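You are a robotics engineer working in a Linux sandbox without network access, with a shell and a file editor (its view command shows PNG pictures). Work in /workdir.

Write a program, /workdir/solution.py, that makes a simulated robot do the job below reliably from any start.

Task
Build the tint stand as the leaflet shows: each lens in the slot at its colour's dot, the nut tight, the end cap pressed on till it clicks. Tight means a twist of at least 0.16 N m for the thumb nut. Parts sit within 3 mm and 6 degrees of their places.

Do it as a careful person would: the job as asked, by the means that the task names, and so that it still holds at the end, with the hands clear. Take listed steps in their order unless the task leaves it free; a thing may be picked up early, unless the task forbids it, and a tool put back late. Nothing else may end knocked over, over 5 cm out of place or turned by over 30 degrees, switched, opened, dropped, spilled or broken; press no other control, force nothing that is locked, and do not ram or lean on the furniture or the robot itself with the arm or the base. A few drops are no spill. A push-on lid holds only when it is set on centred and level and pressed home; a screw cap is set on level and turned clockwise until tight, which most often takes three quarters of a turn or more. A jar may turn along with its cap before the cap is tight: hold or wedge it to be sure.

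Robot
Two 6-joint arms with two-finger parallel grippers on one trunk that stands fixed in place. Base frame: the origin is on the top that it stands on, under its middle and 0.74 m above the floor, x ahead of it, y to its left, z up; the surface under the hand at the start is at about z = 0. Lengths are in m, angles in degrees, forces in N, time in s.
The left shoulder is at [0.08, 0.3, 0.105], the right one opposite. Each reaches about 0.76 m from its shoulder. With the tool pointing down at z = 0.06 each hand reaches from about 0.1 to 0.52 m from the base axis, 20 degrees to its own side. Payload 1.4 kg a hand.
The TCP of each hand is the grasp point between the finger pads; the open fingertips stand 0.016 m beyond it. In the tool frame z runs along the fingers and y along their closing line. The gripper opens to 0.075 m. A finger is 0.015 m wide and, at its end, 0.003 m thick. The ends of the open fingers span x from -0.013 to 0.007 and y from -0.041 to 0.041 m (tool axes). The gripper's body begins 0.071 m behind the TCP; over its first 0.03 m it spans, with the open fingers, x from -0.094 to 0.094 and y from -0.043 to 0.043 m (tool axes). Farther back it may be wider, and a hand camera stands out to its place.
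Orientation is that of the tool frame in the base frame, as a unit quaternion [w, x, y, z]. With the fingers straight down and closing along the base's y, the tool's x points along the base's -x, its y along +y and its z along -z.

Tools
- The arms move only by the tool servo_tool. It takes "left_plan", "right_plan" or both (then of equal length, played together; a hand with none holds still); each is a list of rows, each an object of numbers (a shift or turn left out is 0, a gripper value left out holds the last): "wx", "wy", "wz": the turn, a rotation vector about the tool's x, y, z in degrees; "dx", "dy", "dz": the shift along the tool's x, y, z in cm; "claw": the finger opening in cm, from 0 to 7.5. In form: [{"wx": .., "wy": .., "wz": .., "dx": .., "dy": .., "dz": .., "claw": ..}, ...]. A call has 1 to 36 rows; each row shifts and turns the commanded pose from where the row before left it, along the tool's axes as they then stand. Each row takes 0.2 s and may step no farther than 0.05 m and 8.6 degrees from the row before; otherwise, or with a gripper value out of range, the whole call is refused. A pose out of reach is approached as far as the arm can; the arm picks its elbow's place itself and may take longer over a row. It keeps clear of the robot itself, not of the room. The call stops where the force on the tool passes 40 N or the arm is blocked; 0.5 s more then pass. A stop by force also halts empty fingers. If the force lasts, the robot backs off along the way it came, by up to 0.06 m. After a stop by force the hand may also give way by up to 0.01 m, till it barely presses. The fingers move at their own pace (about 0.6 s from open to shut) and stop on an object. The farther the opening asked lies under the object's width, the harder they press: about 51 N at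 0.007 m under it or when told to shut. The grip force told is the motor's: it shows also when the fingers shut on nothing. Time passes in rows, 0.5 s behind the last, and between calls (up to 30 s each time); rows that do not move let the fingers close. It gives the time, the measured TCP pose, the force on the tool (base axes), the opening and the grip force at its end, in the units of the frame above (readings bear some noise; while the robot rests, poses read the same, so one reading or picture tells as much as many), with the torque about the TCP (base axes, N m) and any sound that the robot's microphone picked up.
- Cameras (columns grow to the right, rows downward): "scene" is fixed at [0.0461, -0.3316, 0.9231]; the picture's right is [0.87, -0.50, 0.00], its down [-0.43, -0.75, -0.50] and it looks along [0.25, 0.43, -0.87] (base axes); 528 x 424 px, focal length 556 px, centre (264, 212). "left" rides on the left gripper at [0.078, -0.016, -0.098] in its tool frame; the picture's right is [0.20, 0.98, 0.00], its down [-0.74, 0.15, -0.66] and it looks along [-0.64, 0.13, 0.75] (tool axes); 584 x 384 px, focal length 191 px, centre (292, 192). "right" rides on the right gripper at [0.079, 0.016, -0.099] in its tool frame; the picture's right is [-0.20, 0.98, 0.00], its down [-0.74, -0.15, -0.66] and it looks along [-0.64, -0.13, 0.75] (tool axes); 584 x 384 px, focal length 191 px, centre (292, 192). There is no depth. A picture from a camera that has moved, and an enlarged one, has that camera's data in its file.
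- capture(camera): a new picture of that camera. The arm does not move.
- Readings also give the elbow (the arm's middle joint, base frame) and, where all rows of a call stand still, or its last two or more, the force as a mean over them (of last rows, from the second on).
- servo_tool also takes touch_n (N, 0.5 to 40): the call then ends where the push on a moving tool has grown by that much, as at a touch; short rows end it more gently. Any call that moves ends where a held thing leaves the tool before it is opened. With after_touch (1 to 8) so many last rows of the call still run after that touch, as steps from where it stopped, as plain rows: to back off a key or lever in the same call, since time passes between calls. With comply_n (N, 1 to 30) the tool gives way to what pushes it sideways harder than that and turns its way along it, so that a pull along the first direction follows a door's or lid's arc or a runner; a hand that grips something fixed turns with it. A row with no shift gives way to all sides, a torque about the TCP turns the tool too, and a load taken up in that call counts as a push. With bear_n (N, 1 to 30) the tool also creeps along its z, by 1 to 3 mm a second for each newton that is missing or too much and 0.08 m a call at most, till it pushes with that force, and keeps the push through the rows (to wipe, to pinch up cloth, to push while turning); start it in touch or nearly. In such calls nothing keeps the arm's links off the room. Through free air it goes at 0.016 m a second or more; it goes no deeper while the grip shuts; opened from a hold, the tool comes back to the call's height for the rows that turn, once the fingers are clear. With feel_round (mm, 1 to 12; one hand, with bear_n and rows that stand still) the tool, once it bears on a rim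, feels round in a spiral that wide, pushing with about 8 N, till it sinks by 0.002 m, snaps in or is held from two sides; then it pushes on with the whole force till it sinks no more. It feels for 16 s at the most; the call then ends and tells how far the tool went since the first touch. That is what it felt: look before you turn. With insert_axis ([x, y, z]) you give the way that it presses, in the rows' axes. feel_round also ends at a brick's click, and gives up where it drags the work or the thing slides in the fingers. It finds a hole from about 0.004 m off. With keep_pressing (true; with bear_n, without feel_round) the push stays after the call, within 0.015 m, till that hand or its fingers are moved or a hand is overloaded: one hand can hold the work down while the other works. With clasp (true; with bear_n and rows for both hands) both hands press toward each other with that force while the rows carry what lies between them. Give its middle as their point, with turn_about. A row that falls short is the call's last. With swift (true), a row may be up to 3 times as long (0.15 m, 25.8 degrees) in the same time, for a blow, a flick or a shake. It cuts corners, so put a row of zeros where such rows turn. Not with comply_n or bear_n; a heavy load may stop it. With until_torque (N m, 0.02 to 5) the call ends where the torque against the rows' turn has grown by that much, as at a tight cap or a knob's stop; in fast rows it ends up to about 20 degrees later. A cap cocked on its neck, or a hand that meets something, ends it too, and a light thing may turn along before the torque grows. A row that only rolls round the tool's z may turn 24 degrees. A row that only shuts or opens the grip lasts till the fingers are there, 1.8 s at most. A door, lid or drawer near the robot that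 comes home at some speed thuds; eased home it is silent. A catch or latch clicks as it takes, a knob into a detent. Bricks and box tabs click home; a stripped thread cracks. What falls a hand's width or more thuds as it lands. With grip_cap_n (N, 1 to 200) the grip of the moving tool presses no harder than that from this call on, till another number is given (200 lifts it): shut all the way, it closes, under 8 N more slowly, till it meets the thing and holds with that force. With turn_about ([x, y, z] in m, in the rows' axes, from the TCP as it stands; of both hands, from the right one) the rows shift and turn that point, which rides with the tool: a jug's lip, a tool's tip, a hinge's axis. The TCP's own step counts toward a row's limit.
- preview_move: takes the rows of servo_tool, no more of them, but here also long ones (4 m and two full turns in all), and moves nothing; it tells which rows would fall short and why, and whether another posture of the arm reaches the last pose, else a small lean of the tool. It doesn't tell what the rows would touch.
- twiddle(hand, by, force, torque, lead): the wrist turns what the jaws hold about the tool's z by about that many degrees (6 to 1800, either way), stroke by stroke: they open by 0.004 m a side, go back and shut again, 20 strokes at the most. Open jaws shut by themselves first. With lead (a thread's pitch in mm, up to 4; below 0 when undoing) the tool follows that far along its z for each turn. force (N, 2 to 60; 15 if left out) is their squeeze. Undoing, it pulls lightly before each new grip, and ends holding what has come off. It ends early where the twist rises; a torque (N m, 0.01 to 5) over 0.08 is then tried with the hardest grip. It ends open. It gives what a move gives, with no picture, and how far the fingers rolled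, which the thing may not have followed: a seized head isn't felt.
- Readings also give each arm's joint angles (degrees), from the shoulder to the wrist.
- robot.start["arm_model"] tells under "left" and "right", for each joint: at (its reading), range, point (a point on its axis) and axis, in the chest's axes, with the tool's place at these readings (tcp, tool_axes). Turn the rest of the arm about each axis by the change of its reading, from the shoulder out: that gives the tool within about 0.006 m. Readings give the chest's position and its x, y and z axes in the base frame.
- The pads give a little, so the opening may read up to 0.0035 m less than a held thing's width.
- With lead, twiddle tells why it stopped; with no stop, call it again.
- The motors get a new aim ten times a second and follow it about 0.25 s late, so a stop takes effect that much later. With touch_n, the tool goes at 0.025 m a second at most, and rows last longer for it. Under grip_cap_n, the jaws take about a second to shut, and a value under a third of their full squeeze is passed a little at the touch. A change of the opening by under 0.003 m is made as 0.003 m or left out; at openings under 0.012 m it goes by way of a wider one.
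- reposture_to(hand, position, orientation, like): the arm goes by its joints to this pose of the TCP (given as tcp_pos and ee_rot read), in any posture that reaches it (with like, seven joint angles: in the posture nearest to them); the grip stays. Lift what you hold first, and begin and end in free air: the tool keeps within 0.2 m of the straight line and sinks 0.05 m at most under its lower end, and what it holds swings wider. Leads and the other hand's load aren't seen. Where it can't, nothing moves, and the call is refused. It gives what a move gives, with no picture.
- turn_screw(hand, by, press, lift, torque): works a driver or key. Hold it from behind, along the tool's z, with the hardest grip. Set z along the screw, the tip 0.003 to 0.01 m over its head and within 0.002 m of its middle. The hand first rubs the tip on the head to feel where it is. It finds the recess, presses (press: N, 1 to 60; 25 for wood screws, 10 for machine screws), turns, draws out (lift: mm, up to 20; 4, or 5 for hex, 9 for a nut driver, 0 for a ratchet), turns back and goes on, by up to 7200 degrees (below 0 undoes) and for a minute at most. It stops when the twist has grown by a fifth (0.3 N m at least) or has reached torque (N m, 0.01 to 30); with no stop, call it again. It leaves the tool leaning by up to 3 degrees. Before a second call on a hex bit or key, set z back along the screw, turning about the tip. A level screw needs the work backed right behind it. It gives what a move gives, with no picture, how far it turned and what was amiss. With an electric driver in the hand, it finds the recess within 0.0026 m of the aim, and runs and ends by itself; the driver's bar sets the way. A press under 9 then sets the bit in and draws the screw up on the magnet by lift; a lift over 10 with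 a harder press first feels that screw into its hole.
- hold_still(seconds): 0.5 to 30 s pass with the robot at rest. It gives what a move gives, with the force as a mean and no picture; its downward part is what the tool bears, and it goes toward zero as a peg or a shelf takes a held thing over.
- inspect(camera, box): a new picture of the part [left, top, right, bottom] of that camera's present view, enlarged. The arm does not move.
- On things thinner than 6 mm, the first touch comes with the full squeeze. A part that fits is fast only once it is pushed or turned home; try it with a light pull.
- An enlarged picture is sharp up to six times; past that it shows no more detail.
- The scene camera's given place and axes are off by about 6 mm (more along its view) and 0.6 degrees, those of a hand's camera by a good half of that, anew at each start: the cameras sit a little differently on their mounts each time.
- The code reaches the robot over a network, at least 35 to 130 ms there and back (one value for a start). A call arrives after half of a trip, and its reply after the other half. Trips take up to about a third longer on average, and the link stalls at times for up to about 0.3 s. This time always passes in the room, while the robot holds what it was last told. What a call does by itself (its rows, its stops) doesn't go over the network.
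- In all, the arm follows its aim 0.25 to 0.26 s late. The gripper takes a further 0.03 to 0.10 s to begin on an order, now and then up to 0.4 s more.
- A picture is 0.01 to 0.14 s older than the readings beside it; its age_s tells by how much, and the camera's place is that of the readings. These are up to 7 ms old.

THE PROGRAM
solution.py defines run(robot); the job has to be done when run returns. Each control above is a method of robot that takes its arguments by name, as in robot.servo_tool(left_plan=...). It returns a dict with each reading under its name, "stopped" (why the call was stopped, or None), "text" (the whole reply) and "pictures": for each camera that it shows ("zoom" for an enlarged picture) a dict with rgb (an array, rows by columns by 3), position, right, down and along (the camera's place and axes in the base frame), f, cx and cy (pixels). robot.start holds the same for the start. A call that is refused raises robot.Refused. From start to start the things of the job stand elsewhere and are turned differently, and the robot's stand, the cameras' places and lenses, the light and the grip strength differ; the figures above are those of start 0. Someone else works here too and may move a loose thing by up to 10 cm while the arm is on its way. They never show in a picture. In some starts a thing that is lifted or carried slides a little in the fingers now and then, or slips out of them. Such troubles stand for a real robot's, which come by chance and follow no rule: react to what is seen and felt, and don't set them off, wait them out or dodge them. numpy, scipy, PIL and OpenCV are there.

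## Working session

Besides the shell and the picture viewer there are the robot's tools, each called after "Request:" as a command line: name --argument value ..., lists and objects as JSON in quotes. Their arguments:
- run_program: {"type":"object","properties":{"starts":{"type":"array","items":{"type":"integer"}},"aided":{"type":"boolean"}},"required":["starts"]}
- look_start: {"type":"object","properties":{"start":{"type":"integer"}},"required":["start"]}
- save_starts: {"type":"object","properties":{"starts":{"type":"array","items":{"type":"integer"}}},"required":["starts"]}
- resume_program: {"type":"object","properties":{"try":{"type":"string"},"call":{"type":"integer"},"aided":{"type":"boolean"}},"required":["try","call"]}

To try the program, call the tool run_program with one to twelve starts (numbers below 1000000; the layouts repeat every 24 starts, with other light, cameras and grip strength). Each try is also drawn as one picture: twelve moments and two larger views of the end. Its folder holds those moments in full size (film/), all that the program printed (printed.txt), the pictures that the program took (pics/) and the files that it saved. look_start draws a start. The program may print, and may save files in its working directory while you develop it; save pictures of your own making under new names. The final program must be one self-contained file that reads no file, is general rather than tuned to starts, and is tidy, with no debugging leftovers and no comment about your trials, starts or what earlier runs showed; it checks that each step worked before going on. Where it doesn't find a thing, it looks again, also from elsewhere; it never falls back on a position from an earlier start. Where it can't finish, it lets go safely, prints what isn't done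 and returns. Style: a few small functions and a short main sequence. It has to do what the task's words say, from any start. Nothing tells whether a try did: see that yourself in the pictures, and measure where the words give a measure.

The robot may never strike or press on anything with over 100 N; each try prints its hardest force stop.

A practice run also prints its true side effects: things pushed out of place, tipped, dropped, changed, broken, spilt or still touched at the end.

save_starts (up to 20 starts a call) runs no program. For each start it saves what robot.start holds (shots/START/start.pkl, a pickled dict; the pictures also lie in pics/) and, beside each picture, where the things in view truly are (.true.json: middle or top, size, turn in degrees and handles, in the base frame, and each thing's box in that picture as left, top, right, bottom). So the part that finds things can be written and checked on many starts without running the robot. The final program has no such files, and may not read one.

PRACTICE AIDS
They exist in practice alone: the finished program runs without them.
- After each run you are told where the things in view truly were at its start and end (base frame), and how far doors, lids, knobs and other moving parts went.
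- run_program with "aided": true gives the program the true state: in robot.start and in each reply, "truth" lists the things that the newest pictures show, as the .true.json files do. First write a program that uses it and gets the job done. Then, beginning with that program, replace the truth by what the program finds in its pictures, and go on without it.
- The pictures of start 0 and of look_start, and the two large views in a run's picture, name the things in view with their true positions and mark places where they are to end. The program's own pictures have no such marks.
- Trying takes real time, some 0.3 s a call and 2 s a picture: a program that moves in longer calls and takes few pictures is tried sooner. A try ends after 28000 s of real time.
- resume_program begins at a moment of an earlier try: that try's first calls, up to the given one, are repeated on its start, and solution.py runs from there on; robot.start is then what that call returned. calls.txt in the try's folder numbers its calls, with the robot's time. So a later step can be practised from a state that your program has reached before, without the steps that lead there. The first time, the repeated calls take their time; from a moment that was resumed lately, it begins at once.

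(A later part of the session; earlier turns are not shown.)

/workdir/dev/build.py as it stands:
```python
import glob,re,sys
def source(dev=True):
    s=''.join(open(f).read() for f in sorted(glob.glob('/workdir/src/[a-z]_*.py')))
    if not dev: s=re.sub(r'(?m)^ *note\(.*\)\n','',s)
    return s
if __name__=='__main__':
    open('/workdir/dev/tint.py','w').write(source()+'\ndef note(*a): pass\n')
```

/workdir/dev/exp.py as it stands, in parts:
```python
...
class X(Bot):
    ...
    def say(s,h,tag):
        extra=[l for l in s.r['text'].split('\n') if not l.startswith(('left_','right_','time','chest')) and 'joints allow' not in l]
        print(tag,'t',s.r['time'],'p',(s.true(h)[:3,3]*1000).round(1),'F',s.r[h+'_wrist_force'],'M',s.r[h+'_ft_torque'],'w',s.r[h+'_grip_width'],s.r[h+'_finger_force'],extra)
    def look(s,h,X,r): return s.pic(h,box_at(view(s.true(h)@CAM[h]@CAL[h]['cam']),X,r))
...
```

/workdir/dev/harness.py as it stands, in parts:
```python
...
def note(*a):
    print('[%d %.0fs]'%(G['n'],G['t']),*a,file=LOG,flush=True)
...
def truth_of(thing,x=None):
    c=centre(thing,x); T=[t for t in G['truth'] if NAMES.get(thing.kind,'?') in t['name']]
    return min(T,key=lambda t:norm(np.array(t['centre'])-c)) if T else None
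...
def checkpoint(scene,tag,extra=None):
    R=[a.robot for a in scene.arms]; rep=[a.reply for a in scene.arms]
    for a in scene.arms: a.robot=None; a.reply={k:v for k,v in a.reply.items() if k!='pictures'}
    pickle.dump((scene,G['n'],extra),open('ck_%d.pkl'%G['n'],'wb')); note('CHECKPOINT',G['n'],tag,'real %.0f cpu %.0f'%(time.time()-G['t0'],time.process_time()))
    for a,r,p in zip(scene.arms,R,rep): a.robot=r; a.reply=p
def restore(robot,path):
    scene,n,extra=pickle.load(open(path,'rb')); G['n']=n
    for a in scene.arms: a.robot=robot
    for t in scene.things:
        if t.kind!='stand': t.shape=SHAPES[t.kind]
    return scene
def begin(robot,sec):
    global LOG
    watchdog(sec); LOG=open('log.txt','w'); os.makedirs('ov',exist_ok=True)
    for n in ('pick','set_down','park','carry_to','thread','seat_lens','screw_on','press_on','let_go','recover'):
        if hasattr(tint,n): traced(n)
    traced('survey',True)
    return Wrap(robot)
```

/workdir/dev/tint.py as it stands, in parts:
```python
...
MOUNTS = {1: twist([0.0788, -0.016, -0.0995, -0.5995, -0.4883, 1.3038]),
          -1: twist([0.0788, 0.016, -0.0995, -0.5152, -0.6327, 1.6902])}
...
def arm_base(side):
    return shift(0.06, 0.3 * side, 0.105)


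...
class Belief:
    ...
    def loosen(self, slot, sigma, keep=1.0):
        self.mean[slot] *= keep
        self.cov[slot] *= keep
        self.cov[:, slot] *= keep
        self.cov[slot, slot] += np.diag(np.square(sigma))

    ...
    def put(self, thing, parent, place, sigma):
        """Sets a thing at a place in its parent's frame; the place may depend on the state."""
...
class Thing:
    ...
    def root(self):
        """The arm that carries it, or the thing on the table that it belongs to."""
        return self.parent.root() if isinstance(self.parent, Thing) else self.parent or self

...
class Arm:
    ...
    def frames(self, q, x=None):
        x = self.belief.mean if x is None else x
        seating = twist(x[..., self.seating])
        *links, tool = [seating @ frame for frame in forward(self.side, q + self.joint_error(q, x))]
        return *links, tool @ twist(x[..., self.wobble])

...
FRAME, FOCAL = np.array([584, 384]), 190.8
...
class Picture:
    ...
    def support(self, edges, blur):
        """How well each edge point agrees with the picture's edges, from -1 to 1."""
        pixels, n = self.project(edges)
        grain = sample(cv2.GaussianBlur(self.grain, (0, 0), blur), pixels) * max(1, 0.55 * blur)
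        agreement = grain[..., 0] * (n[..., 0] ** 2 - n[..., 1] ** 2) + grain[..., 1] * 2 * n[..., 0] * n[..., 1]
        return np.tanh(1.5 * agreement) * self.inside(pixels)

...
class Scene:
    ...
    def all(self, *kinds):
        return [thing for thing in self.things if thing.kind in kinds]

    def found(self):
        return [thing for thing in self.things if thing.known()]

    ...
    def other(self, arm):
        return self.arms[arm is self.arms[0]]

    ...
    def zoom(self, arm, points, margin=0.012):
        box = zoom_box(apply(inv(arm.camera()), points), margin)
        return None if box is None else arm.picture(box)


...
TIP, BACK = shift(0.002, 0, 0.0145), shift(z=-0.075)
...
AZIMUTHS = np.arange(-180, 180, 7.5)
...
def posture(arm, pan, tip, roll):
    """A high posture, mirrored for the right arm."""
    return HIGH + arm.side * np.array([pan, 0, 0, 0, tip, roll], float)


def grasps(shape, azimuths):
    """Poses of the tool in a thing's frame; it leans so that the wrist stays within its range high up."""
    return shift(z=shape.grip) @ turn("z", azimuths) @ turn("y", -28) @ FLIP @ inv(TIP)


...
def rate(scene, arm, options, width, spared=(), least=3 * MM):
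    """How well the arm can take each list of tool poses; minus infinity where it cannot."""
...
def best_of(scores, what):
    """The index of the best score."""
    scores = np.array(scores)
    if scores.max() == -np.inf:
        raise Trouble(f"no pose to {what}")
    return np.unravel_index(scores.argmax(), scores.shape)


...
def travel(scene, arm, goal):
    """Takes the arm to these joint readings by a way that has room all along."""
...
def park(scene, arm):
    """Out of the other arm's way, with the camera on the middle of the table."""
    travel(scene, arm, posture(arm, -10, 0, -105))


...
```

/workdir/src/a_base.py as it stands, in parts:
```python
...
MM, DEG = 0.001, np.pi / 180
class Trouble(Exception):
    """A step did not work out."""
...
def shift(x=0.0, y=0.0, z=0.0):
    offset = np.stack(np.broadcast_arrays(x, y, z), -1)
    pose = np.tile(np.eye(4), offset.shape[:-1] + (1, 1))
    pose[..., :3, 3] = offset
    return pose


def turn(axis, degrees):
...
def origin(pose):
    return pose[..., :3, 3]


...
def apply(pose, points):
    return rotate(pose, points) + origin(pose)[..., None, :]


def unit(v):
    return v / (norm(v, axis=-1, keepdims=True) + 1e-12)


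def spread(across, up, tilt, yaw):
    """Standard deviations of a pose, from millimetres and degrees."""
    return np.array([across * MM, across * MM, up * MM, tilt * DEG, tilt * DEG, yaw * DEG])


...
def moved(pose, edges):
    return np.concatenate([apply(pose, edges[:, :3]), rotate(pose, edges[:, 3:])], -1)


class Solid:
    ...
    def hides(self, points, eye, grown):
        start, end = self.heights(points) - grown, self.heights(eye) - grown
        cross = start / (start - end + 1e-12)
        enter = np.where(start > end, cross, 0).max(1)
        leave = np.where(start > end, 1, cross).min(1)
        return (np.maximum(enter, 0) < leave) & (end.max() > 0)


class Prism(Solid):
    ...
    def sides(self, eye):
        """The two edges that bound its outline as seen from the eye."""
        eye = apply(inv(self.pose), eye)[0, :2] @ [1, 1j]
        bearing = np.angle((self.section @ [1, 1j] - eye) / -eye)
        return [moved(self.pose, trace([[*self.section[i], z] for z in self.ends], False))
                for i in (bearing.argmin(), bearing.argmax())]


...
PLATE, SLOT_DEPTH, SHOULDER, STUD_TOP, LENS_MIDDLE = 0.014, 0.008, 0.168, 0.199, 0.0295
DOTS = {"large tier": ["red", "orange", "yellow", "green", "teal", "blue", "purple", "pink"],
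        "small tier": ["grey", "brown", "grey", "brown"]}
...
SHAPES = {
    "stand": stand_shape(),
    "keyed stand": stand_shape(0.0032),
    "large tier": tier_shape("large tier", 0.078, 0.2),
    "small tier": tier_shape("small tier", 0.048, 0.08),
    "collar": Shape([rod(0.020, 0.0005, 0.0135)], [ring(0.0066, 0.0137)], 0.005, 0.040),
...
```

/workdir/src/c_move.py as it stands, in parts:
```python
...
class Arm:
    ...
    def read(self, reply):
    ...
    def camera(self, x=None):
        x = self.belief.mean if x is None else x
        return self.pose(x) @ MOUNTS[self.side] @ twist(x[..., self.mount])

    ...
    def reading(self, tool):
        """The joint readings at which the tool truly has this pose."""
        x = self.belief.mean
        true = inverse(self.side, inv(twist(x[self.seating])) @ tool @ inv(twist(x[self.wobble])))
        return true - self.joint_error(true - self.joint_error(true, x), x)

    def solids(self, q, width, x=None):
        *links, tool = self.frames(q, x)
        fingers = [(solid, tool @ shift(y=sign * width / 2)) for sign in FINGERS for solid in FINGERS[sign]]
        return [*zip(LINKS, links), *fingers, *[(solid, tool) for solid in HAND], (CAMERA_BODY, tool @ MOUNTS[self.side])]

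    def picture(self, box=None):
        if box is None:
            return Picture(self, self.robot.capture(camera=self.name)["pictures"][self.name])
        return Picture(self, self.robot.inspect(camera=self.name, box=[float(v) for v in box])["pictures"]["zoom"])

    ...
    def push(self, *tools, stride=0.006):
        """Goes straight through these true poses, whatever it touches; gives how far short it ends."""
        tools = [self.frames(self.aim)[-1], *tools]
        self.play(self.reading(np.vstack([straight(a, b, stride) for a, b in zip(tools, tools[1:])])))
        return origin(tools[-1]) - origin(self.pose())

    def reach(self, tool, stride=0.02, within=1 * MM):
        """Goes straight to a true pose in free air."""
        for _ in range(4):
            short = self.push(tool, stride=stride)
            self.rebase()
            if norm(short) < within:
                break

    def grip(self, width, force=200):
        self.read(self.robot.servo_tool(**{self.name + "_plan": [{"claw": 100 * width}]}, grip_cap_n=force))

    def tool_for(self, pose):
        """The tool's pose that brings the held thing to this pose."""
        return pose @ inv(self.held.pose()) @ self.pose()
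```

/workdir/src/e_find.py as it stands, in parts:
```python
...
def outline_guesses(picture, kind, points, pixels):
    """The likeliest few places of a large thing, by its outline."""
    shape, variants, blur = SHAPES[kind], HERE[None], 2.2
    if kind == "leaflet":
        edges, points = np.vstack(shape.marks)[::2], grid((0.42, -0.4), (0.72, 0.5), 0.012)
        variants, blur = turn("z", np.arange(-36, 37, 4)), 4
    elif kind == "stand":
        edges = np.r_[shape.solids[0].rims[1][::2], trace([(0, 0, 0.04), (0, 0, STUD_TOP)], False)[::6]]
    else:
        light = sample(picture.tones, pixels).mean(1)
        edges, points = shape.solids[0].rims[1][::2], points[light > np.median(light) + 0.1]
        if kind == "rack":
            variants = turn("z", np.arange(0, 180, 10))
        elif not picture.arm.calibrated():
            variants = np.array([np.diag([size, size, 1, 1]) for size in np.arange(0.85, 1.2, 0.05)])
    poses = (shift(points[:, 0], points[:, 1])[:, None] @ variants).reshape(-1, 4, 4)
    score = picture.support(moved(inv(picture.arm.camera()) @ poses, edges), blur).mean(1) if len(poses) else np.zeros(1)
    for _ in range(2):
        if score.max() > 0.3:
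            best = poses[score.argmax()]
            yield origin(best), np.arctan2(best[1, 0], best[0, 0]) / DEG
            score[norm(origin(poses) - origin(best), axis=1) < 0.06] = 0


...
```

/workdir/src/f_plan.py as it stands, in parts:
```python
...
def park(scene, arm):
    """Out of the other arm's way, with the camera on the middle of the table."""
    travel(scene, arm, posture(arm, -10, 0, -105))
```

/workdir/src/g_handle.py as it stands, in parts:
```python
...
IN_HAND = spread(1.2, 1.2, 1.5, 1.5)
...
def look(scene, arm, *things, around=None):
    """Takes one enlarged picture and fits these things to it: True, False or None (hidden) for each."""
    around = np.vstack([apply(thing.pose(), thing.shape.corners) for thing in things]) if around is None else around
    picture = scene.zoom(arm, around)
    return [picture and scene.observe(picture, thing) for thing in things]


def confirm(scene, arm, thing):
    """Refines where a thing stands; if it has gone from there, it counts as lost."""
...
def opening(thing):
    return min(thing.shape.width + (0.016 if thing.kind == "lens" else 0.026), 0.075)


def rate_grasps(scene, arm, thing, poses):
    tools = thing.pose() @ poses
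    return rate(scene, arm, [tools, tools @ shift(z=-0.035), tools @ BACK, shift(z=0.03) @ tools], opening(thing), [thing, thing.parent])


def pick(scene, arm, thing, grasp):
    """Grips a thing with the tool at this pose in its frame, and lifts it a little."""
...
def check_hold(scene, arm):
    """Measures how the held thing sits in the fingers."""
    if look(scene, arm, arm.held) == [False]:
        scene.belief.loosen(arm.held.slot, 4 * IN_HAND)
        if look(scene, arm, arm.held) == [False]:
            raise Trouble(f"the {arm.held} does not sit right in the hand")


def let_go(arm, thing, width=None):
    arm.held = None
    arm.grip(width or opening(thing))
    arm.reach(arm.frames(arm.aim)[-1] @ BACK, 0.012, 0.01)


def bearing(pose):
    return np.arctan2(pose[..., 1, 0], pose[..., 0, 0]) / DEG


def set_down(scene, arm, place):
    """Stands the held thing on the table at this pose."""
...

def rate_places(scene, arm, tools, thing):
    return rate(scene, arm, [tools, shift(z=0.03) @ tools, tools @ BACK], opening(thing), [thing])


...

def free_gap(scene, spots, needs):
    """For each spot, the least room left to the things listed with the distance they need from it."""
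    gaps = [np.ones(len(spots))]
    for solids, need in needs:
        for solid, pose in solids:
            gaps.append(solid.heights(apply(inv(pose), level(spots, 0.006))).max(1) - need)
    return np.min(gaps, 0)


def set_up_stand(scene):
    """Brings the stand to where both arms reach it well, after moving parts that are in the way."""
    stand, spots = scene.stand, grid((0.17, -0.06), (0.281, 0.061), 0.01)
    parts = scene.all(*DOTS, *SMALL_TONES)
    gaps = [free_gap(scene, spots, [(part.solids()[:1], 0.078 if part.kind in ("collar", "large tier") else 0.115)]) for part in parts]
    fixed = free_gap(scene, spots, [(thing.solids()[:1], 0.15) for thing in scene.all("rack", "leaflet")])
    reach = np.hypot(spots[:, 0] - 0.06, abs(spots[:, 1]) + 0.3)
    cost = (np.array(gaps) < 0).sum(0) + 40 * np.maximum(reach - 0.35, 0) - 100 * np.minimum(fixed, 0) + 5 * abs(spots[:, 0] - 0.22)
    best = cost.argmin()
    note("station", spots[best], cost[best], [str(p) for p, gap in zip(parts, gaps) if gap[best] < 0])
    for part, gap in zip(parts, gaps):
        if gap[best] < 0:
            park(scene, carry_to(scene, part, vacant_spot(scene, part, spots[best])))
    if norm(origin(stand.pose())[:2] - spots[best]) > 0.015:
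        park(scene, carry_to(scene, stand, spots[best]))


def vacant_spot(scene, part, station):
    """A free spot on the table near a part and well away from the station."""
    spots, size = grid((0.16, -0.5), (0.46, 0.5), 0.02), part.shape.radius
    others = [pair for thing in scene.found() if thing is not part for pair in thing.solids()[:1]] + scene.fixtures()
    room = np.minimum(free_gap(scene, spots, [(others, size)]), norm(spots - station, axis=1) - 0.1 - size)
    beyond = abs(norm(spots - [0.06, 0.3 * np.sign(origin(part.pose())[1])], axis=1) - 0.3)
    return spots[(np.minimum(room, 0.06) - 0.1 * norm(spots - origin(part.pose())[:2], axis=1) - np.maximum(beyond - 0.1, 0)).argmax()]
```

```bash
cd /workdir && python - <<'E'
s=open('src/g_handle.py').read()
a=s.index('def bearing(pose)'); b=s.index('def free_gap')
s=s[:a]+'''def plan(scene, thing, places, yaws=AZIMUTHS, spared=()):
    """The arm, the grasp and the yaw that suit both where a round thing is and the places it has to pass."""
    poses, scores = grasps(thing.shape, AZIMUTHS), []
    steps = np.round((AZIMUTHS[:, None] + yaws + 180) / 7.5).astype(int) % len(AZIMUTHS)
    tools = [place @ poses for place in places]
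    for arm in scene.arms:
        placing = rate(scene, arm, tools + [tools[-1] @ BACK], opening(thing), [thing, *spared])
        scores.append(rate_grasps(scene, arm, thing, poses)[:, None] + placing[steps])
    a, g, y = best_of(scores, f"move the {thing}")
    return scene.arms[a], poses[g], turn("z", yaws[y])


def touch_down(arm, place, step=3 * MM):
    """Lowers the held thing from over a place until it rests on something."""
    for depth in np.arange(0, 0.016, step):
        if arm.push(arm.tool_for(shift(z=-depth) @ place), stride=0.003)[2] < -1.2 * MM:
            return


def carry_to(scene, thing, spot, yaws=AZIMUTHS):
    """Moves a thing to a spot on the table, where it may have any of these yaws."""
    arm, grasp, turned = plan(scene, thing, [shift(*spot, 0.03), shift(*spot)], yaws)
    pick(scene, arm, thing, grasp)
    set_down(scene, arm, shift(*spot) @ turned)
    park(scene, arm)


def set_down(scene, arm, place):
    """Stands the held thing on the table at this pose."""
    def standing(x):
        pose = thing.pose(x)
        return shift(pose[..., 0, 3], pose[..., 1, 3]) @ turn("z", bearing(pose))
    thing = arm.held
    travel(scene, arm, arm.reading(arm.tool_for(shift(z=0.03) @ place)))
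    check_hold(scene, arm)
    arm.reach(arm.tool_for(shift(z=0.008) @ place), 0.01, 0.0015)
    touch_down(arm, place)
    scene.belief.put(thing, None, standing, spread(3, 0.2, 0.1, 3))
    let_go(arm, thing)
    confirm(scene, arm, thing)


'''+s[b:]
s=s.replace("park(scene, carry_to(scene, part, vacant_spot(scene, part, spots[best])))","carry_to(scene, part, vacant_spot(scene, part, spots[best]))").replace("park(scene, carry_to(scene, stand, spots[best]))","carry_to(scene, stand, spots[best])")
s=s.replace("def rate_places(scene, arm, tools, thing)","XXX")
open('src/g_handle.py','w').write(s)
s=open('src/a_base.py').read()
s=s.replace('''def unit(v):''','''def bearing(pose):
    return np.arctan2(pose[..., 1, 0], pose[..., 0, 0]) / DEG


def unit(v):''')
open('src/a_base.py','w').write(s)
s=open('src/e_find.py').read()
s=s.replace("np.arctan2(best[1, 0], best[0, 0]) / DEG","bearing(best)").replace("bearing = np.angle","XX")
open('src/e_find.py','w').write(s)
s=open('src/a_base.py').read()
s=s.replace("bearing = np.angle((self.section","angle = np.angle((self.section").replace("(bearing.argmin(), bearing.argmax())","(angle.argmin(), angle.argmax())")
open('src/a_base.py','w').write(s)
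E
cat > src/h_build.py <<'E'


# ---------------------------------------------------------------- parts that go on the spindle

STUD = np.array([[0, 0, SHOULDER - 0.015], [0, 0, STUD_TOP]])
LOWEST_TIP = 0.124


def facing(scene, arm):
    """The azimuth, in the stand's frame, at which an arm points straight at the stand."""
    x, y, _ = -origin(inv(scene.stand.pose()) @ arm_base(arm.side))
    return np.arctan2(y, x) / DEG


def flat_votes(picture, stand, yaws):
    """How well the upright edges of the shaft show for each direction of its flat."""
    shape, nudges, votes = SHAPES["keyed stand"], shift(np.linspace(-1.2, 1.2, 13) * MM), []
    for pose in inv(picture.arm.camera()) @ stand.pose() @ turn("z", yaws):
        eye = origin(inv(pose))[None]
        edges = shape.edges(eye)
        edges = edges[(edges[:, 2] > 0.14) & (abs(edges[:, 5]) > 0.9)]
        edges = edges[~shape.solids[1].hides(edges[:, :3], eye, -0.15 * MM)]
        votes.append((picture.support(moved(nudges @ pose, edges), 1.2) - 0.4).sum(1).max())
    return np.array(votes)


def find_flat(scene):
    """Looks at the shaft from six sides to tell which way its flat faces."""
    stand, yaws, votes = scene.stand, np.arange(0, 360, 4), 0
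    for arm in scene.arms:
        arm.grip(0.075)
        for aside in -35, 0, 35:
            travel(scene, arm, arm.reading(stand.pose() @ grasps(stand.shape, facing(scene, arm) + aside) @ BACK))
            confirm(scene, arm, stand)
            votes = votes + flat_votes(scene.zoom(arm, apply(stand.pose(), STUD), 0.005), stand, yaws)
        park(scene, arm)
    note("flat lead", votes.max() - votes[abs((yaws - yaws[votes.argmax()] + 180) % 360 - 180) > 15].max())
    scene.belief.put(stand, None, lambda x: stand.pose(x) @ turn("z", yaws[votes.argmax()]), spread(0.5, 0, 0, 2))
    stand.shape = SHAPES["keyed stand"]


def stack(scene):
    """The stand and all that is on it."""
    return [thing for thing in scene.found() if thing.root() is scene.stand]


def bring_over_stud(scene, part, lowest):
    """Fetches a part to above the stud; gives the arm and the part's turn in the stand's frame."""
    stand, keyed = scene.stand, part.kind in DOTS
    places = [stand.pose() @ shift(z=z) for z in (STUD_TOP + 0.012, lowest)]
    try:
        arm, grasp, turned = plan(scene, part, places, np.zeros(1) if keyed else AZIMUTHS, stack(scene))
    except Trouble:
        carry_to(scene, part, vacant_spot(scene, part, origin(stand.pose())[:2]), bearing(part.pose()) + np.r_[-120:-70:15, 75:125:15])
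        arm, grasp, turned = plan(scene, part, places, np.zeros(1) if keyed else AZIMUTHS, stack(scene))
    pick(scene, arm, part, grasp)
    travel(scene, arm, arm.reading(arm.tool_for(places[0] @ turned)))
    return arm, turned


def line_up(scene, arm, place):
    """Brings the held part to a place in the stand's frame, as both cameras see it."""
    stand, part = scene.stand, arm.held
    scene.belief.loosen(part.slot, IN_HAND)
    for _ in range(4):
        around = np.r_[apply(stand.pose(), STUD), apply(part.pose(), part.shape.corners)]
        seen = [look(scene, eye, stand, part, around=around) for eye in (arm, scene.other(arm))]
        if not all(any(results) for results in zip(*seen)):
            check_hold(scene, arm)
            confirm(scene, scene.other(arm), stand)
        off = norm(origin(stand.pose() @ place) - origin(part.pose()))
        arm.reach(arm.tool_for(stand.pose() @ place), 0.008, 0.6 * MM)
        if off < 0.004:
            return


def goes_down(scene, arm, place, depth):
    """Lowers the held part from a place in the stand's frame; goes back up if that is blocked."""
    start = scene.stand.pose() @ place
    short = arm.push(arm.tool_for(start), arm.tool_for(shift(z=-depth) @ start), stride=0.004)
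    note("down", origin(place), short * 1000, arm.reply[arm.name + "_wrist_force"])
    if short[2] < -1.6 * MM:
        arm.push(arm.tool_for(start))
    return short[2] >= -1.6 * MM


def thread(scene, part, height):
    """Slides a part onto the spindle, as far as the hand can go with it, and lets it run down to its seat."""
    lowest = max(LOWEST_TIP - part.shape.grip, height + 0.002)
    arm, turned = bring_over_stud(scene, part, lowest)
    aside = 1.3 * MM if part.kind in DOTS else 0
    for _ in range(5):
        line_up(scene, arm, shift(aside, 0, STUD_TOP + 0.005) @ turned)
        if goes_down(scene, arm, shift(aside, 0, STUD_TOP + 0.005) @ turned, 0.014):
            break
    else:
        raise Trouble(f"the {part} does not go over the stud")
    arm.reach(arm.tool_for(scene.stand.pose() @ shift(aside, 0, SHOULDER + 0.005) @ turned), 0.006, 0.002)
    for yaw in 0, 0, 5, -5, 2, -2, 9, -9, 14, -14:
        turned_on = turn("z", yaw) @ turned
        if goes_down(scene, arm, shift(*scene.random.normal(0, 0.1 * MM * abs(yaw), 2), SHOULDER + 0.004) @ turned_on, 0.012):
            break
    else:
        raise Trouble(f"the {part} does not go over the shaft")
    short = arm.push(arm.tool_for(scene.stand.pose() @ shift(z=lowest) @ turned_on), stride=0.006)
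    note("slid", short * 1000, arm.reply[arm.name + "_wrist_force"])
    scene.belief.put(part, scene.stand, shift(z=height) @ turned_on, spread(0.3, 0.3, 0.3, 3))
    scene.belief.loosen(scene.stand.slot, spread(0.5, 0, 0, 1))
    let_go(arm, part)
    seen = [look(scene, eye, part) for eye in scene.arms]
    note("seated", seen)
    park(scene, arm)
E
sed -i "s/        if t.kind!='stand': t.shape=SHAPES\[t.kind\]/        t.shape=SHAPES['keyed stand' if t.kind=='stand' and len(t.shape.marks)>2 else t.kind]/" dev/harness.py
cat > solution.py <<'E'
import sys; sys.path.insert(0,'/workdir/dev')
from harness import *
def run(robot):
    robot=begin(robot,1500)
    scene=restore(robot,'/workdir/runs/032_start11/ck_137.pkl')
    tint.find_flat(scene); checkpoint(scene,'flat')
    sp=scene.all('spacer')
    for part,h in [(scene.all('collar')[0],.014),(scene.all('large tier')[0],.028),(sp[0],.058),(scene.all('small tier')[0],.086),(sp[1],.116),(scene.all('drum')[0],.144)]:
        tint.thread(scene,part,h); checkpoint(scene,str(part))
E
python dev/build.py && python -c "
import sys; sys.path.insert(0,'dev'); import harness"
```

```text
(no output)
```

Request:
resume_program --try "032_start11" --call 137 --aided true

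```text
start 11: the program ran to its end; ended at 631 s after 220 calls; force stops 0; side effects: none; picture: runs/033_start11/film.png
truly, at the start (base frame, m): spindle base middle [0.198, -0.064, 0.1], turned 13.0 degrees; foot collar middle [0.562, -0.278, 0.007], turned 144.0 degrees; sample lens middle [0.447, -0.359, 0.031], turned -90.0 degrees; sample lens middle [0.422, 0.254, 0.031], turned -103.0 degrees; sample lens middle [0.399, -0.301, 0.031], turned -90.0 degrees; sample lens middle [0.482, 0.299, 0.031], turned -103.0 degrees; sample lens middle [0.447, -0.243, 0.031], turned -90.0 degrees; sample lens middle [0.449, 0.367, 0.031], turned -103.0 degrees; sample lens middle [0.399, -0.359, 0.031], turned -90.0 degrees; sample lens middle [0.496, 0.356, 0.031], turned -103.0 degrees; large tier middle [0.216, 0.155, 0.015], turned -27.0 degrees; sample lens middle [0.399, -0.243, 0.031], turned -90.0 degrees; sample lens middle [0.436, 0.31, 0.031], turned -103.0 degrees; sample lens middle [0.469, 0.243, 0.031], turned -103.0 degrees; sample lens middle [0.447, -0.301, 0.031], turned -90.0 degrees; small tier middle [0.23, -0.33, 0.015], turned -124.0 degrees
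truly, at the end (base frame, m): spindle base middle [0.223, 0.005, 0.1], turned 13.0 degrees; sample lens middle [0.447, -0.359, 0.031], turned -90.0 degrees; sample lens middle [0.422, 0.254, 0.031], turned -103.0 degrees; sample lens middle [0.399, -0.301, 0.031], turned -90.0 degrees; sample lens middle [0.482, 0.299, 0.031], turned -103.0 degrees; sample lens middle [0.447, -0.243, 0.031], turned -90.0 degrees; sample lens middle [0.449, 0.367, 0.031], turned -103.0 degrees; sample lens middle [0.399, -0.359, 0.031], turned -90.0 degrees; sample lens middle [0.496, 0.356, 0.031], turned -103.0 degrees; large tier middle [0.224, 0.005, 0.043], turned 14.0 degrees; sample lens middle [0.399, -0.243, 0.031], turned -90.0 degrees; sample lens middle [0.436, 0.31, 0.031], turned -103.0 degrees; sample lens middle [0.469, 0.243, 0.031], turned -103.0 degrees; sample lens middle [0.447, -0.301, 0.031], turned -90.0 degrees; small tier middle [0.223, 0.005, 0.101], turned 9.0 degrees; tier spacer middle [0.224, 0.005, 0.13], turned -142.0 degrees
```

```bash
cd /workdir; grep -v "fit .* stand" runs/033_start11/log.txt | cut -c1-150 | sed 's/  */ /g'
```

```text
[147 241s] park left
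[158 260s] park right
[159 265s] flat lead 18.22239146755868
[159 265s] CHECKPOINT 159 flat real 134 cpu 3
[159 265s] thread collar
[159 265s] pick right collar
[162 270s] fit right collar 0.99 moved [-0.4 -0. -0. 0. -0. -0. ] err [ -3.1 -11.8 -0.2] dyaw -54 tilt 0 z [0.0, 0.014]
[166 276s] fit right collar 0.96 moved [-0. 0.2 0. 0. -0. -0. ] err [ -3.2 -11.5 -0.2] dyaw -54 tilt 0 z [0.0, 0.014]
[170 281s] fit right collar 0.84 moved [-0.2 -0.5 -2. 0.1 0. 0.1] err [ -3.2 -11.8 -0.1] dyaw -54 tilt 0 z [0.029, 0.043]
[172 288s] fit right collar 0.9 moved [ 0.2 0.3 -0.3 -0. 0.1 0. ] err [ 3.8 -3.9 1.7] dyaw -54 tilt 1 z [0.212, 0.227]
[173 288s] fit left collar None moved [ 0. 0. 0. 0. -0. 0.] err [ 3.8 -3.9 1.7] dyaw -54 tilt 1 z [0.212, 0.227]
[178 295s] fit right collar 0.9 moved [-0. 0. -0. 0. -0. -0.1] err [ 3.3 -4.2 1.5] dyaw -54 tilt 1 z [0.199, 0.215]
[179 295s] fit left collar None moved [-0. 0. 0. -0. -0. 0.] err [ 3.3 -4.2 1.5] dyaw -54 tilt 1 z [0.199, 0.215]
[184 305s] down [0. 0. 0.204] [-0.4752 0.6438 0.2814] [2.7, 4.0, 1.7]
[186 310s] down [0. 0. 0.172] [-0.5736 0.5481 -0.2467] [0.7, 4.8, 2.6]
[187 314s] slid [-0.5045 1.1774 -0.6813] [2.0, 4.5, 1.7]
[187 314s] let_go right collar
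[188 315s] heard: thud
[190 319s] fit left collar 0.9 moved [ 0. 0.1 -0. 0.2 -0.1 -0.1] err [ 3.2 -3.9 -0. ] dyaw -54 tilt 0 z [0.014, 0.028]
[191 319s] fit right collar 0.85 moved [-0.2 0.1 0.1 0.1 -0. -0.1] err [ 3. -3.8 0.1] dyaw -55 tilt 0 z [0.014, 0.028]
[191 319s] seated [[np.True_], [np.True_]]
[191 319s] park right
[192 324s] CHECKPOINT 192 collar real 176 cpu 5
[192 324s] thread large tier
[192 324s] pick left large tier
[195 328s] fit left large tier 0.95 moved [ 0.1 0. 0. 0. -0. 0. ] err [ 5. -3.4 0.4] dyaw -2 tilt 0 z [0.0, 0.03]
[198 332s] fit left large tier 0.97 moved [-0.1 0.1 0. 0. 0. -0. ] err [ 5.1 -3.3 0.4] dyaw -2 tilt 0 z [0.0, 0.03]
[202 338s] fit left large tier 0.94 moved [ 1.5 0.7 0.2 0.2 -0.1 0.2] err [ 3.6 -4.2 0.3] dyaw -1 tilt 1 z [0.028, 0.06]
[204 346s] fit left large tier 0.96 moved [-0. -0. -0. -0. 0. -0.] err [ 3.1 -2. 1.7] dyaw -2 tilt 1 z [0.207, 0.241]
[205 346s] fit right large tier None moved [ 0. 0. 0. -0. -0. 0.] err [ 3.1 -2. 1.7] dyaw -2 tilt 1 z [0.207, 0.241]
[210 353s] fit left large tier 0.96 moved [-0. 0. 0. 0. -0. 0.] err [ 2.5 -2.7 2.1] dyaw -1 tilt 0 z [0.202, 0.233]
[211 353s] fit right large tier None moved [-0. 0. 0. -0. -0. 0.] err [ 2.5 -2.7 1.1] dyaw -1 tilt 0 z [0.202, 0.233]
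[216 363s] down [0.0013 0. 0.204 ] [ 0.3047 -0.7152 0.395 ] [2.7, -3.6, 1.6]
[218 368s] down [0. 0. 0.172] [ 0.9201 -0.3648 -7.4473] [-2.1, 2.5, 11.1]
[220 373s] down [0. 0. 0.172] [ 0.5366 -0.7428 -0.0245] [2.5, -4.0, 0.2]
[221 377s] slid [ 0.3286 -1.8247 -0.3652] [1.7, -3.6, -0.9]
[221 377s] let_go left large tier
[224 382s] fit left large tier 0.96 moved [-0.7 -0.1 0.1 -0. -0.1 0.1] err [ 1.9 -3. 0.2] dyaw -1 tilt 0 z [0.028, 0.058]
[225 382s] fit right large tier 0.91 moved [ 0.6 0.1 -0. 0. 0.1 0. ] err [ 2.1 -3.5 0.2] dyaw -1 tilt 0 z [0.028, 0.058]
[225 382s] seated [[np.True_], [np.True_]]
[225 382s] park left
[226 387s] CHECKPOINT 226 large tier real 228 cpu 7
[226 387s] thread spacer
[226 387s] pick right spacer
[229 393s] fit right spacer 0.96 moved [-0.1 -0.2 -0.1 0. -0. -0. ] 
[231 396s] fit right spacer 0.92 moved [ 0.1 -0.1 -0. -0. -0. 0. ] 
[235 401s] fit right spacer 0.96 moved [-1. -0.6 2.1 -0.5 0.8 0.1] 
[237 406s] fit right spacer 0.86 moved [ 0.7 0.3 -0.4 0.6 -0.9 -0. ] 
[238 406s] fit left spacer None moved [ 0. 0. 0. 0. -0. -0.] 
[243 413s] fit right spacer 0.84 moved [ 0. 0. 0. 0. -0.1 -0. ] 
[244 413s] fit left spacer None moved [ 0. 0. -0. 0. -0. 0.] 
[249 423s] down [0. 0. 0.204] [-0.9411 0.0919 1.2821] [1.3, 4.2, 3.2]
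[251 428s] down [0. 0. 0.172] [-0.2597 -0.8167 -0.1269] [2.3, 3.8, 2.7]
[252 432s] slid [-0.2027 -0.4214 -0.2904] [1.3, 3.9, 1.7]
[252 432s] let_go right spacer
[255 437s] fit left spacer None moved [-0. 0. 0. 0. 0. -0.] 
[256 437s] fit right spacer 0.95 moved [ 0.2 0.2 0. 0. -0. 0.5] 
[256 437s] seated [[None], [np.True_]]
[256 437s] park right
[257 442s] CHECKPOINT 257 spacer real 268 cpu 9
[257 442s] thread small tier
[257 442s] pick right small tier
[261 453s] fit right small tier 0.94 moved [ 0.1 -0.1 -0. 0. 0. 0. ] err [-4.6 -4.2 0.3] dyaw -1 tilt 0 z [0.0, 0.03]
[263 456s] fit right small tier 0.95 moved [ 0.1 0.1 0. 0. -0. -0. ] err [-4.7 -4.2 0.3] dyaw -1 tilt 0 z [0.0, 0.03]
[267 461s] fit right small tier 0.93 moved [ 0.6 -0.4 -0.7 -0. 0. 0.2] err [-4.3 -4.2 0.7] dyaw -1 tilt 0 z [0.029, 0.06]
[270 472s] fit right small tier 0.93 moved [ 0.1 -0. -0. -0.1 -0.1 0.1] err [ 2.5 -4.7 2. ] dyaw -1 tilt 1 z [0.205, 0.238]
[271 472s] fit left small tier None moved [ 0. 0. 0. -0. -0. 0.] err [ 2.5 -4.7 2. ] dyaw -1 tilt 1 z [0.205, 0.238]
[276 480s] fit right small tier 0.93 moved [ 0. -0. -0. 0. -0. 0.] err [ 2.6 -5.2 1.7] dyaw -1 tilt 0 z [0.203, 0.234]
[277 480s] fit left small tier None moved [-0. 0. 0. -0. -0. -0.] err [ 2.6 -5.2 1.7] dyaw -1 tilt 0 z [0.203, 0.234]
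[281 488s] down [0.0013 0. 0.204 ] [0.2715 1.7739 2.6502] [1.0, 3.5, 1.4]
[284 495s] down [0. 0. 0.172] [ 0.9084 1.3522 -3.1217] [0.5, 0.4, 5.6]
[286 500s] down [0. 0. 0.172] [ 0.8141 1.1131 -1.9479] [2.0, 1.7, 4.2]
[288 505s] down [-0.0004 0.0008 0.172 ] [ 0.9399 2.1054 -2.7159] [-0.3, -0.6, 4.1]
[290 510s] down [-0.0004 0.0004 0.172 ] [ 1.3049 1.6708 -1.1971] [3.2, 1.3, 2.6]
[291 515s] slid [0.733 0.7129 0.4342] [2.8, 3.6, 1.3]
[291 515s] let_go right small tier
[294 519s] fit left small tier 0.95 moved [ 0. 0.4 -0. -0. 0. -0.3] err [ 3.8 -3.3 0.1] dyaw -1 tilt 0 z [0.086, 0.116]
[295 519s] fit right small tier 0.91 moved [ 0.5 -0.1 0.2 -0.1 0.2 0.3] err [ 3.7 -3.8 0.3] dyaw -1 tilt 0 z [0.086, 0.116]
[295 519s] seated [[np.True_], [np.True_]]
[295 519s] park right
[296 524s] CHECKPOINT 296 small tier real 347 cpu 12
[296 524s] thread spacer
[296 524s] pick right spacer
[299 531s] fit right spacer 0.97 moved [-0. 0.1 -0.1 -0. -0. -0. ] 
[301 533s] fit right spacer 0.94 moved [ 0.1 0.1 0. -0. -0. -0. ] 
[305 539s] fit right spacer 0.87 moved [-0. -0.2 0.6 -0.2 -0.3 -0. ] 
[307 546s] fit right spacer 0.87 moved [ 0.2 0. -0.1 -0. -0. -0. ] 
[308 546s] fit left spacer None moved [0. 0. 0. 0. 0. 0.] 
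[311 550s] fit right spacer 0.87 moved [-0. 0. 0. 0. 0. 0.] 
[312 550s] fit left spacer None moved [ 0. -0. 0. 0. 0. -0.] 
[317 560s] down [0. 0. 0.204] [0.6758 0.6805 0.6139] [2.4, 4.3, 3.0]
[320 566s] down [0. 0. 0.172] [ 0.1164 -0.1543 -0.1993] [1.6, 3.2, 2.7]
[321 570s] slid [-0.6209 -0.5949 0.358 ] [2.3, 3.8, 2.4]
[321 570s] let_go right spacer
[324 575s] fit left spacer None moved [ 0. 0. 0. -0. 0. 0.] 
[325 575s] fit right spacer 0.93 moved [ 0.1 0.2 0.1 0.1 -0. 0.1] 
[325 575s] seated [[None], [np.True_]]
[325 575s] park right
[326 580s] CHECKPOINT 326 spacer real 392 cpu 14
[326 580s] thread drum
[326 580s] pick left drum
[329 586s] fit left drum 0.95 moved [-0.2 -0.1 -0. -0. -0. 0. ] 
[331 588s] fit left drum 0.91 moved [ 0. 0. 0. -0. -0. 0.] 
[335 594s] fit left drum 0.91 moved [ 0.7 -0.3 0.8 -0.1 -0.5 0. ] 
[337 600s] fit left drum 0.93 moved [ 0.1 -0.1 -0. 0. -0. -0. ] 
[338 600s] fit right drum None moved [ 0. 0. 0. -0. -0. -0.] 
[343 607s] fit left drum 0.87 moved [ 0. -0. -0. 0. -0. -0.] 
[344 607s] fit right drum None moved [-0. 0. 0. -0. -0. -0.] 
[345 607s] fit left drum 0.95 moved [-0. 0. 0. 0. -0. 0.1] 
[349 614s] down [0. 0. 0.204] [ 0.0372 -1.1362 -0.0355] [0.7, -1.9, 1.4]
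[351 620s] down [0. 0. 0.172] [-0.5605 -1.2042 0.3745] [0.3, -2.6, 2.9]
[352 622s] slid [-0.3182 -1.2353 0.1734] [0.8, -4.0, 2.1]
[352 622s] let_go left drum
[355 626s] fit left drum 0.97 moved [-0. 0.2 0.2 -0.1 -0.1 0.5] 
[356 626s] fit right drum None moved [ 0. 0. 0. 0. 0. -0.] 
[356 626s] seated [[np.True_], [None]]
[356 626s] park left
[357 631s] CHECKPOINT 357 drum real 434 cpu 16
```

View /workdir/runs/033_start11/film.png

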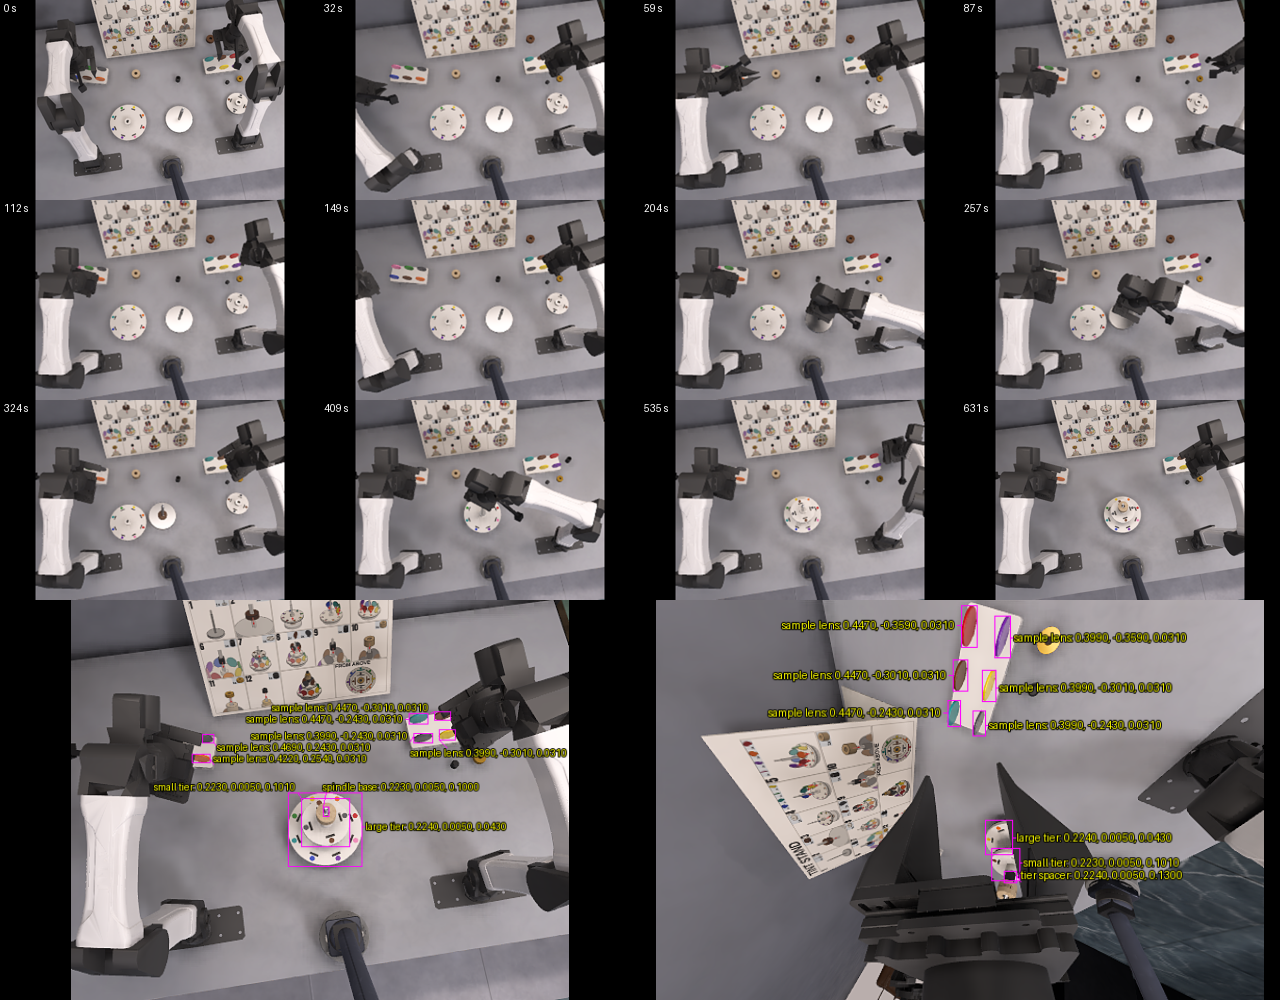

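```bash
cd /workdir && cat > /tmp/park.py <<'E'
import sys; sys.path.insert(0,'/workdir/dev')
from tint import *
import pickle
np.set_printoptions(precision=3,suppress=True,linewidth=200)
sc=pickle.load(open('/workdir/runs/033_start11/ck_357.pkl','rb'))[0]
arm=sc.arms[0]; x=sc.belief.mean*0
pts=np.array([[x_,y,z] for x_ in np.arange(.13,.33,.04) for y in(-.08,.08) for z in (0,.06,.12,.18,.24)])
res=[]
for pan in (-25,-15,-5):
  for q5 in range(-40,41,10):
    for q6 in range(-110,111,10):
        q=posture(arm,pan,q5,q6); T=arm.frames(q,x)[-1]; C=T@MOUNTS[1]
        p=apply(inv(C),pts); u=p[:,:2]/p[:,2:]*FOCAL+FRAME/2
        ok=((u>10)&(u<FRAME-10)).all(1)&(p[:,2]>0)
        for w in (.03,.06):
          for s,P in arm.solids(q,w,x)[:-1]:
            l=apply(inv(P),np.r_[pts,origin(C)[None]]); ok&=~s.hides(l[:-1],l[-1:],.004)
        ymin=min(apply(P,s.corners)[:,1].min() for s,P in arm.solids(q,.06,x)[3:])
        res.append((ok.mean(),pan,q5,q6,origin(T),origin(C),ymin))
res.sort(key=lambda r:(-round(r[0],2),r[5][2]))
for r in res[:25]: print(*r)
E
python /tmp/park.py
```

```text
0.92 -25 -40 20 [0.207 0.101 0.295] [0.128 0.173 0.365] 0.06713054795017495
0.92 -25 -40 30 [0.206 0.095 0.301] [0.128 0.157 0.38 ] 0.06162930641235412
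0.9 -5 -30 -60 [0.307 0.228 0.26 ] [0.246 0.336 0.292] 0.16578939158893902
0.9 -5 -20 -50 [0.305 0.253 0.254] [0.226 0.342 0.301] 0.17382447219771466
0.9 -5 -20 -60 [0.312 0.257 0.255] [0.243 0.354 0.302] 0.17734567540704685
0.88 -15 -20 -40 [0.287 0.208 0.253] [0.212 0.3   0.301] 0.13359121681892597
0.88 -15 -10 -40 [0.295 0.236 0.251] [0.213 0.315 0.309] 0.14662836871176416
0.88 -25 -40 40 [0.206 0.09  0.306] [0.131 0.142 0.395] 0.05593943581658008
0.88 -15 -30 100 [0.284 0.115 0.309] [0.262 0.105 0.435] 0.08717041187305527
0.88 -5 -30 110 [0.321 0.158 0.311] [0.314 0.149 0.439] 0.12750990058228245
0.88 -5 -40 100 [0.303 0.138 0.33 ] [0.284 0.146 0.457] 0.12206693861055878
0.86 -5 -30 -70 [0.314 0.23  0.262] [0.266 0.344 0.294] 0.17085216011107454
0.86 -15 -20 -50 [0.293 0.211 0.254] [0.23  0.312 0.301] 0.1370985178876375
0.86 -25 -40 10 [0.209 0.106 0.29 ] [0.132 0.188 0.35 ] 0.07312321862132423
0.86 -25 -30 50 [0.224 0.1   0.291] [0.146 0.124 0.39 ] 0.06437112797896624
0.86 -15 -40 50 [0.243 0.114 0.311] [0.167 0.144 0.41 ] 0.08070214549342537
0.86 -5 -40 90 [0.296 0.138 0.328] [0.263 0.145 0.452] 0.12116605828242079
0.84 -5 -30 -50 [0.3   0.225 0.26 ] [0.227 0.325 0.293] 0.16248116124366752
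0.84 -15 -20 -30 [0.28  0.204 0.254] [0.196 0.286 0.304] 0.13206327249175015
0.84 -5 -10 -50 [0.309 0.283 0.252] [0.223 0.357 0.311] 0.18846332496865068
0.84 -25 -30 40 [0.222 0.106 0.287] [0.138 0.14  0.377] 0.06992622462475358
0.84 -25 -40 50 [0.208 0.085 0.311] [0.139 0.128 0.41 ] 0.05062855200003637
0.84 -15 -40 70 [0.252 0.105 0.321] [0.196 0.123 0.434] 0.07646551092275677
0.84 -15 -30 110 [0.292 0.115 0.311] [0.283 0.107 0.439] 0.08762597056346912
0.84 -5 -40 80 [0.289 0.139 0.325] [0.243 0.146 0.444] 0.11823181787869769
```

```bash
cd /workdir && sed -i 's/posture(arm, -10, 0, -105)/posture(arm, -5, -20, -55)/' src/f_plan.py && cat > solution.py <<'E'
import sys; sys.path.insert(0,'/workdir/dev')
from harness import *
def run(robot):
    robot=begin(robot,900)
    scene=restore(robot,'/workdir/runs/033_start11/ck_357.pkl')
    for a in scene.arms: tint.park(scene,a)
    nut=scene.all('nut')[0]; stand=scene.stand
    arm,turned=bring_over_stud(scene,nut,.17)
    az=facing(scene,arm)-bearing((inv(nut.pose())@arm.pose())@turn('y',180))
    note('az',az,bearing(turned))
    def at(z,yaw): return shift(z=z)@turn('z',az+yaw)
    travel(scene,arm,arm.reading(arm.tool_for(stand.pose()@at(STUD_TOP+.012,40))))
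    line_up(scene,arm,at(STUD_TOP+.004,40)); checkpoint(scene,'over',(az,))
    def say(t):
        r=arm.reply; h=arm.name
        scene.zoom(scene.other(arm),apply(stand.pose(),STUD),.02); t_=truth_of(nut)
        note(t,'nut',origin(inv(stand.pose())@nut.pose())*1000,'F',r[h+'_wrist_force'],'M',r[h+'_ft_torque'],arm.width,t_ and (t_['centre'],t_['yaw'],t_['tilt'],t_['foot_top_z']),truth_of(stand) and truth_of(stand)['yaw'])
    for z in (.001,-.002,-.005,-.008):
        short=arm.push(arm.tool_for(stand.pose()@at(STUD_TOP+z,40)),stride=.003); say('z %.3f short %s'%(z,short*1000))
        if short[2]<-.0012: break
    z+=STUD_TOP
    for k in range(6):
        short=arm.push(*[arm.tool_for(stand.pose()@at(z,y)) for y in (20,0,-20,-40)]); say('turned %s'%(short*1000))
        arm.grip(.038); say('open')
        arm.push(*[arm.tool_for(stand.pose()@at(z,y)) for y in (-20,0,20,40)])
        arm.grip(0); say('shut'); z-=.0005
    checkpoint(scene,'end')
E
python dev/build.py
```

```text
(no output)
```

Request:
resume_program --try "033_start11" --call 357 --aided true

```text
start 11: the program ran to its end; ended at 769 s after 72 calls; force stops 0; side effects: ts base is still touched; picture: runs/034_start11/film.png
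truly, at the start (base frame, m): spindle base middle [0.198, -0.064, 0.1], turned 13.0 degrees; foot collar middle [0.562, -0.278, 0.007], turned 144.0 degrees; sample lens middle [0.447, -0.359, 0.031], turned -90.0 degrees; sample lens middle [0.422, 0.254, 0.031], turned -103.0 degrees; sample lens middle [0.399, -0.301, 0.031], turned -90.0 degrees; sample lens middle [0.482, 0.299, 0.031], turned -103.0 degrees; sample lens middle [0.447, -0.243, 0.031], turned -90.0 degrees; sample lens middle [0.449, 0.367, 0.031], turned -103.0 degrees; sample lens middle [0.399, -0.359, 0.031], turned -90.0 degrees; sample lens middle [0.496, 0.356, 0.031], turned -103.0 degrees; large tier middle [0.216, 0.155, 0.015], turned -27.0 degrees; sample lens middle [0.399, -0.243, 0.031], turned -90.0 degrees; sample lens middle [0.436, 0.31, 0.031], turned -103.0 degrees; sample lens middle [0.469, 0.243, 0.031], turned -103.0 degrees; sample lens middle [0.447, -0.301, 0.031], turned -90.0 degrees; small tier middle [0.23, -0.33, 0.015], turned -124.0 degrees
truly, at the end (base frame, m): spindle base middle [0.223, 0.005, 0.1], turned 13.0 degrees; foot collar middle [0.223, 0.005, 0.021], turned 134.0 degrees; sample lens middle [0.447, -0.359, 0.031], turned -90.0 degrees; sample lens middle [0.422, 0.254, 0.031], turned -103.0 degrees; sample lens middle [0.399, -0.301, 0.031], turned -90.0 degrees; sample lens middle [0.482, 0.299, 0.031], turned -103.0 degrees; sample lens middle [0.447, -0.243, 0.031], turned -90.0 degrees; sample lens middle [0.449, 0.367, 0.031], turned -103.0 degrees; sample lens middle [0.399, -0.359, 0.031], turned -90.0 degrees; sample lens middle [0.496, 0.356, 0.031], turned -103.0 degrees; large tier middle [0.224, 0.005, 0.043], turned 14.0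 degrees; sample lens middle [0.399, -0.243, 0.031], turned -90.0 degrees; sample lens middle [0.436, 0.31, 0.031], turned -103.0 degrees; sample lens middle [0.469, 0.243, 0.031], turned -103.0 degrees; sample lens middle [0.447, -0.301, 0.031], turned -90.0 degrees; small tier middle [0.223, 0.005, 0.101], turned 9.0 degrees
```

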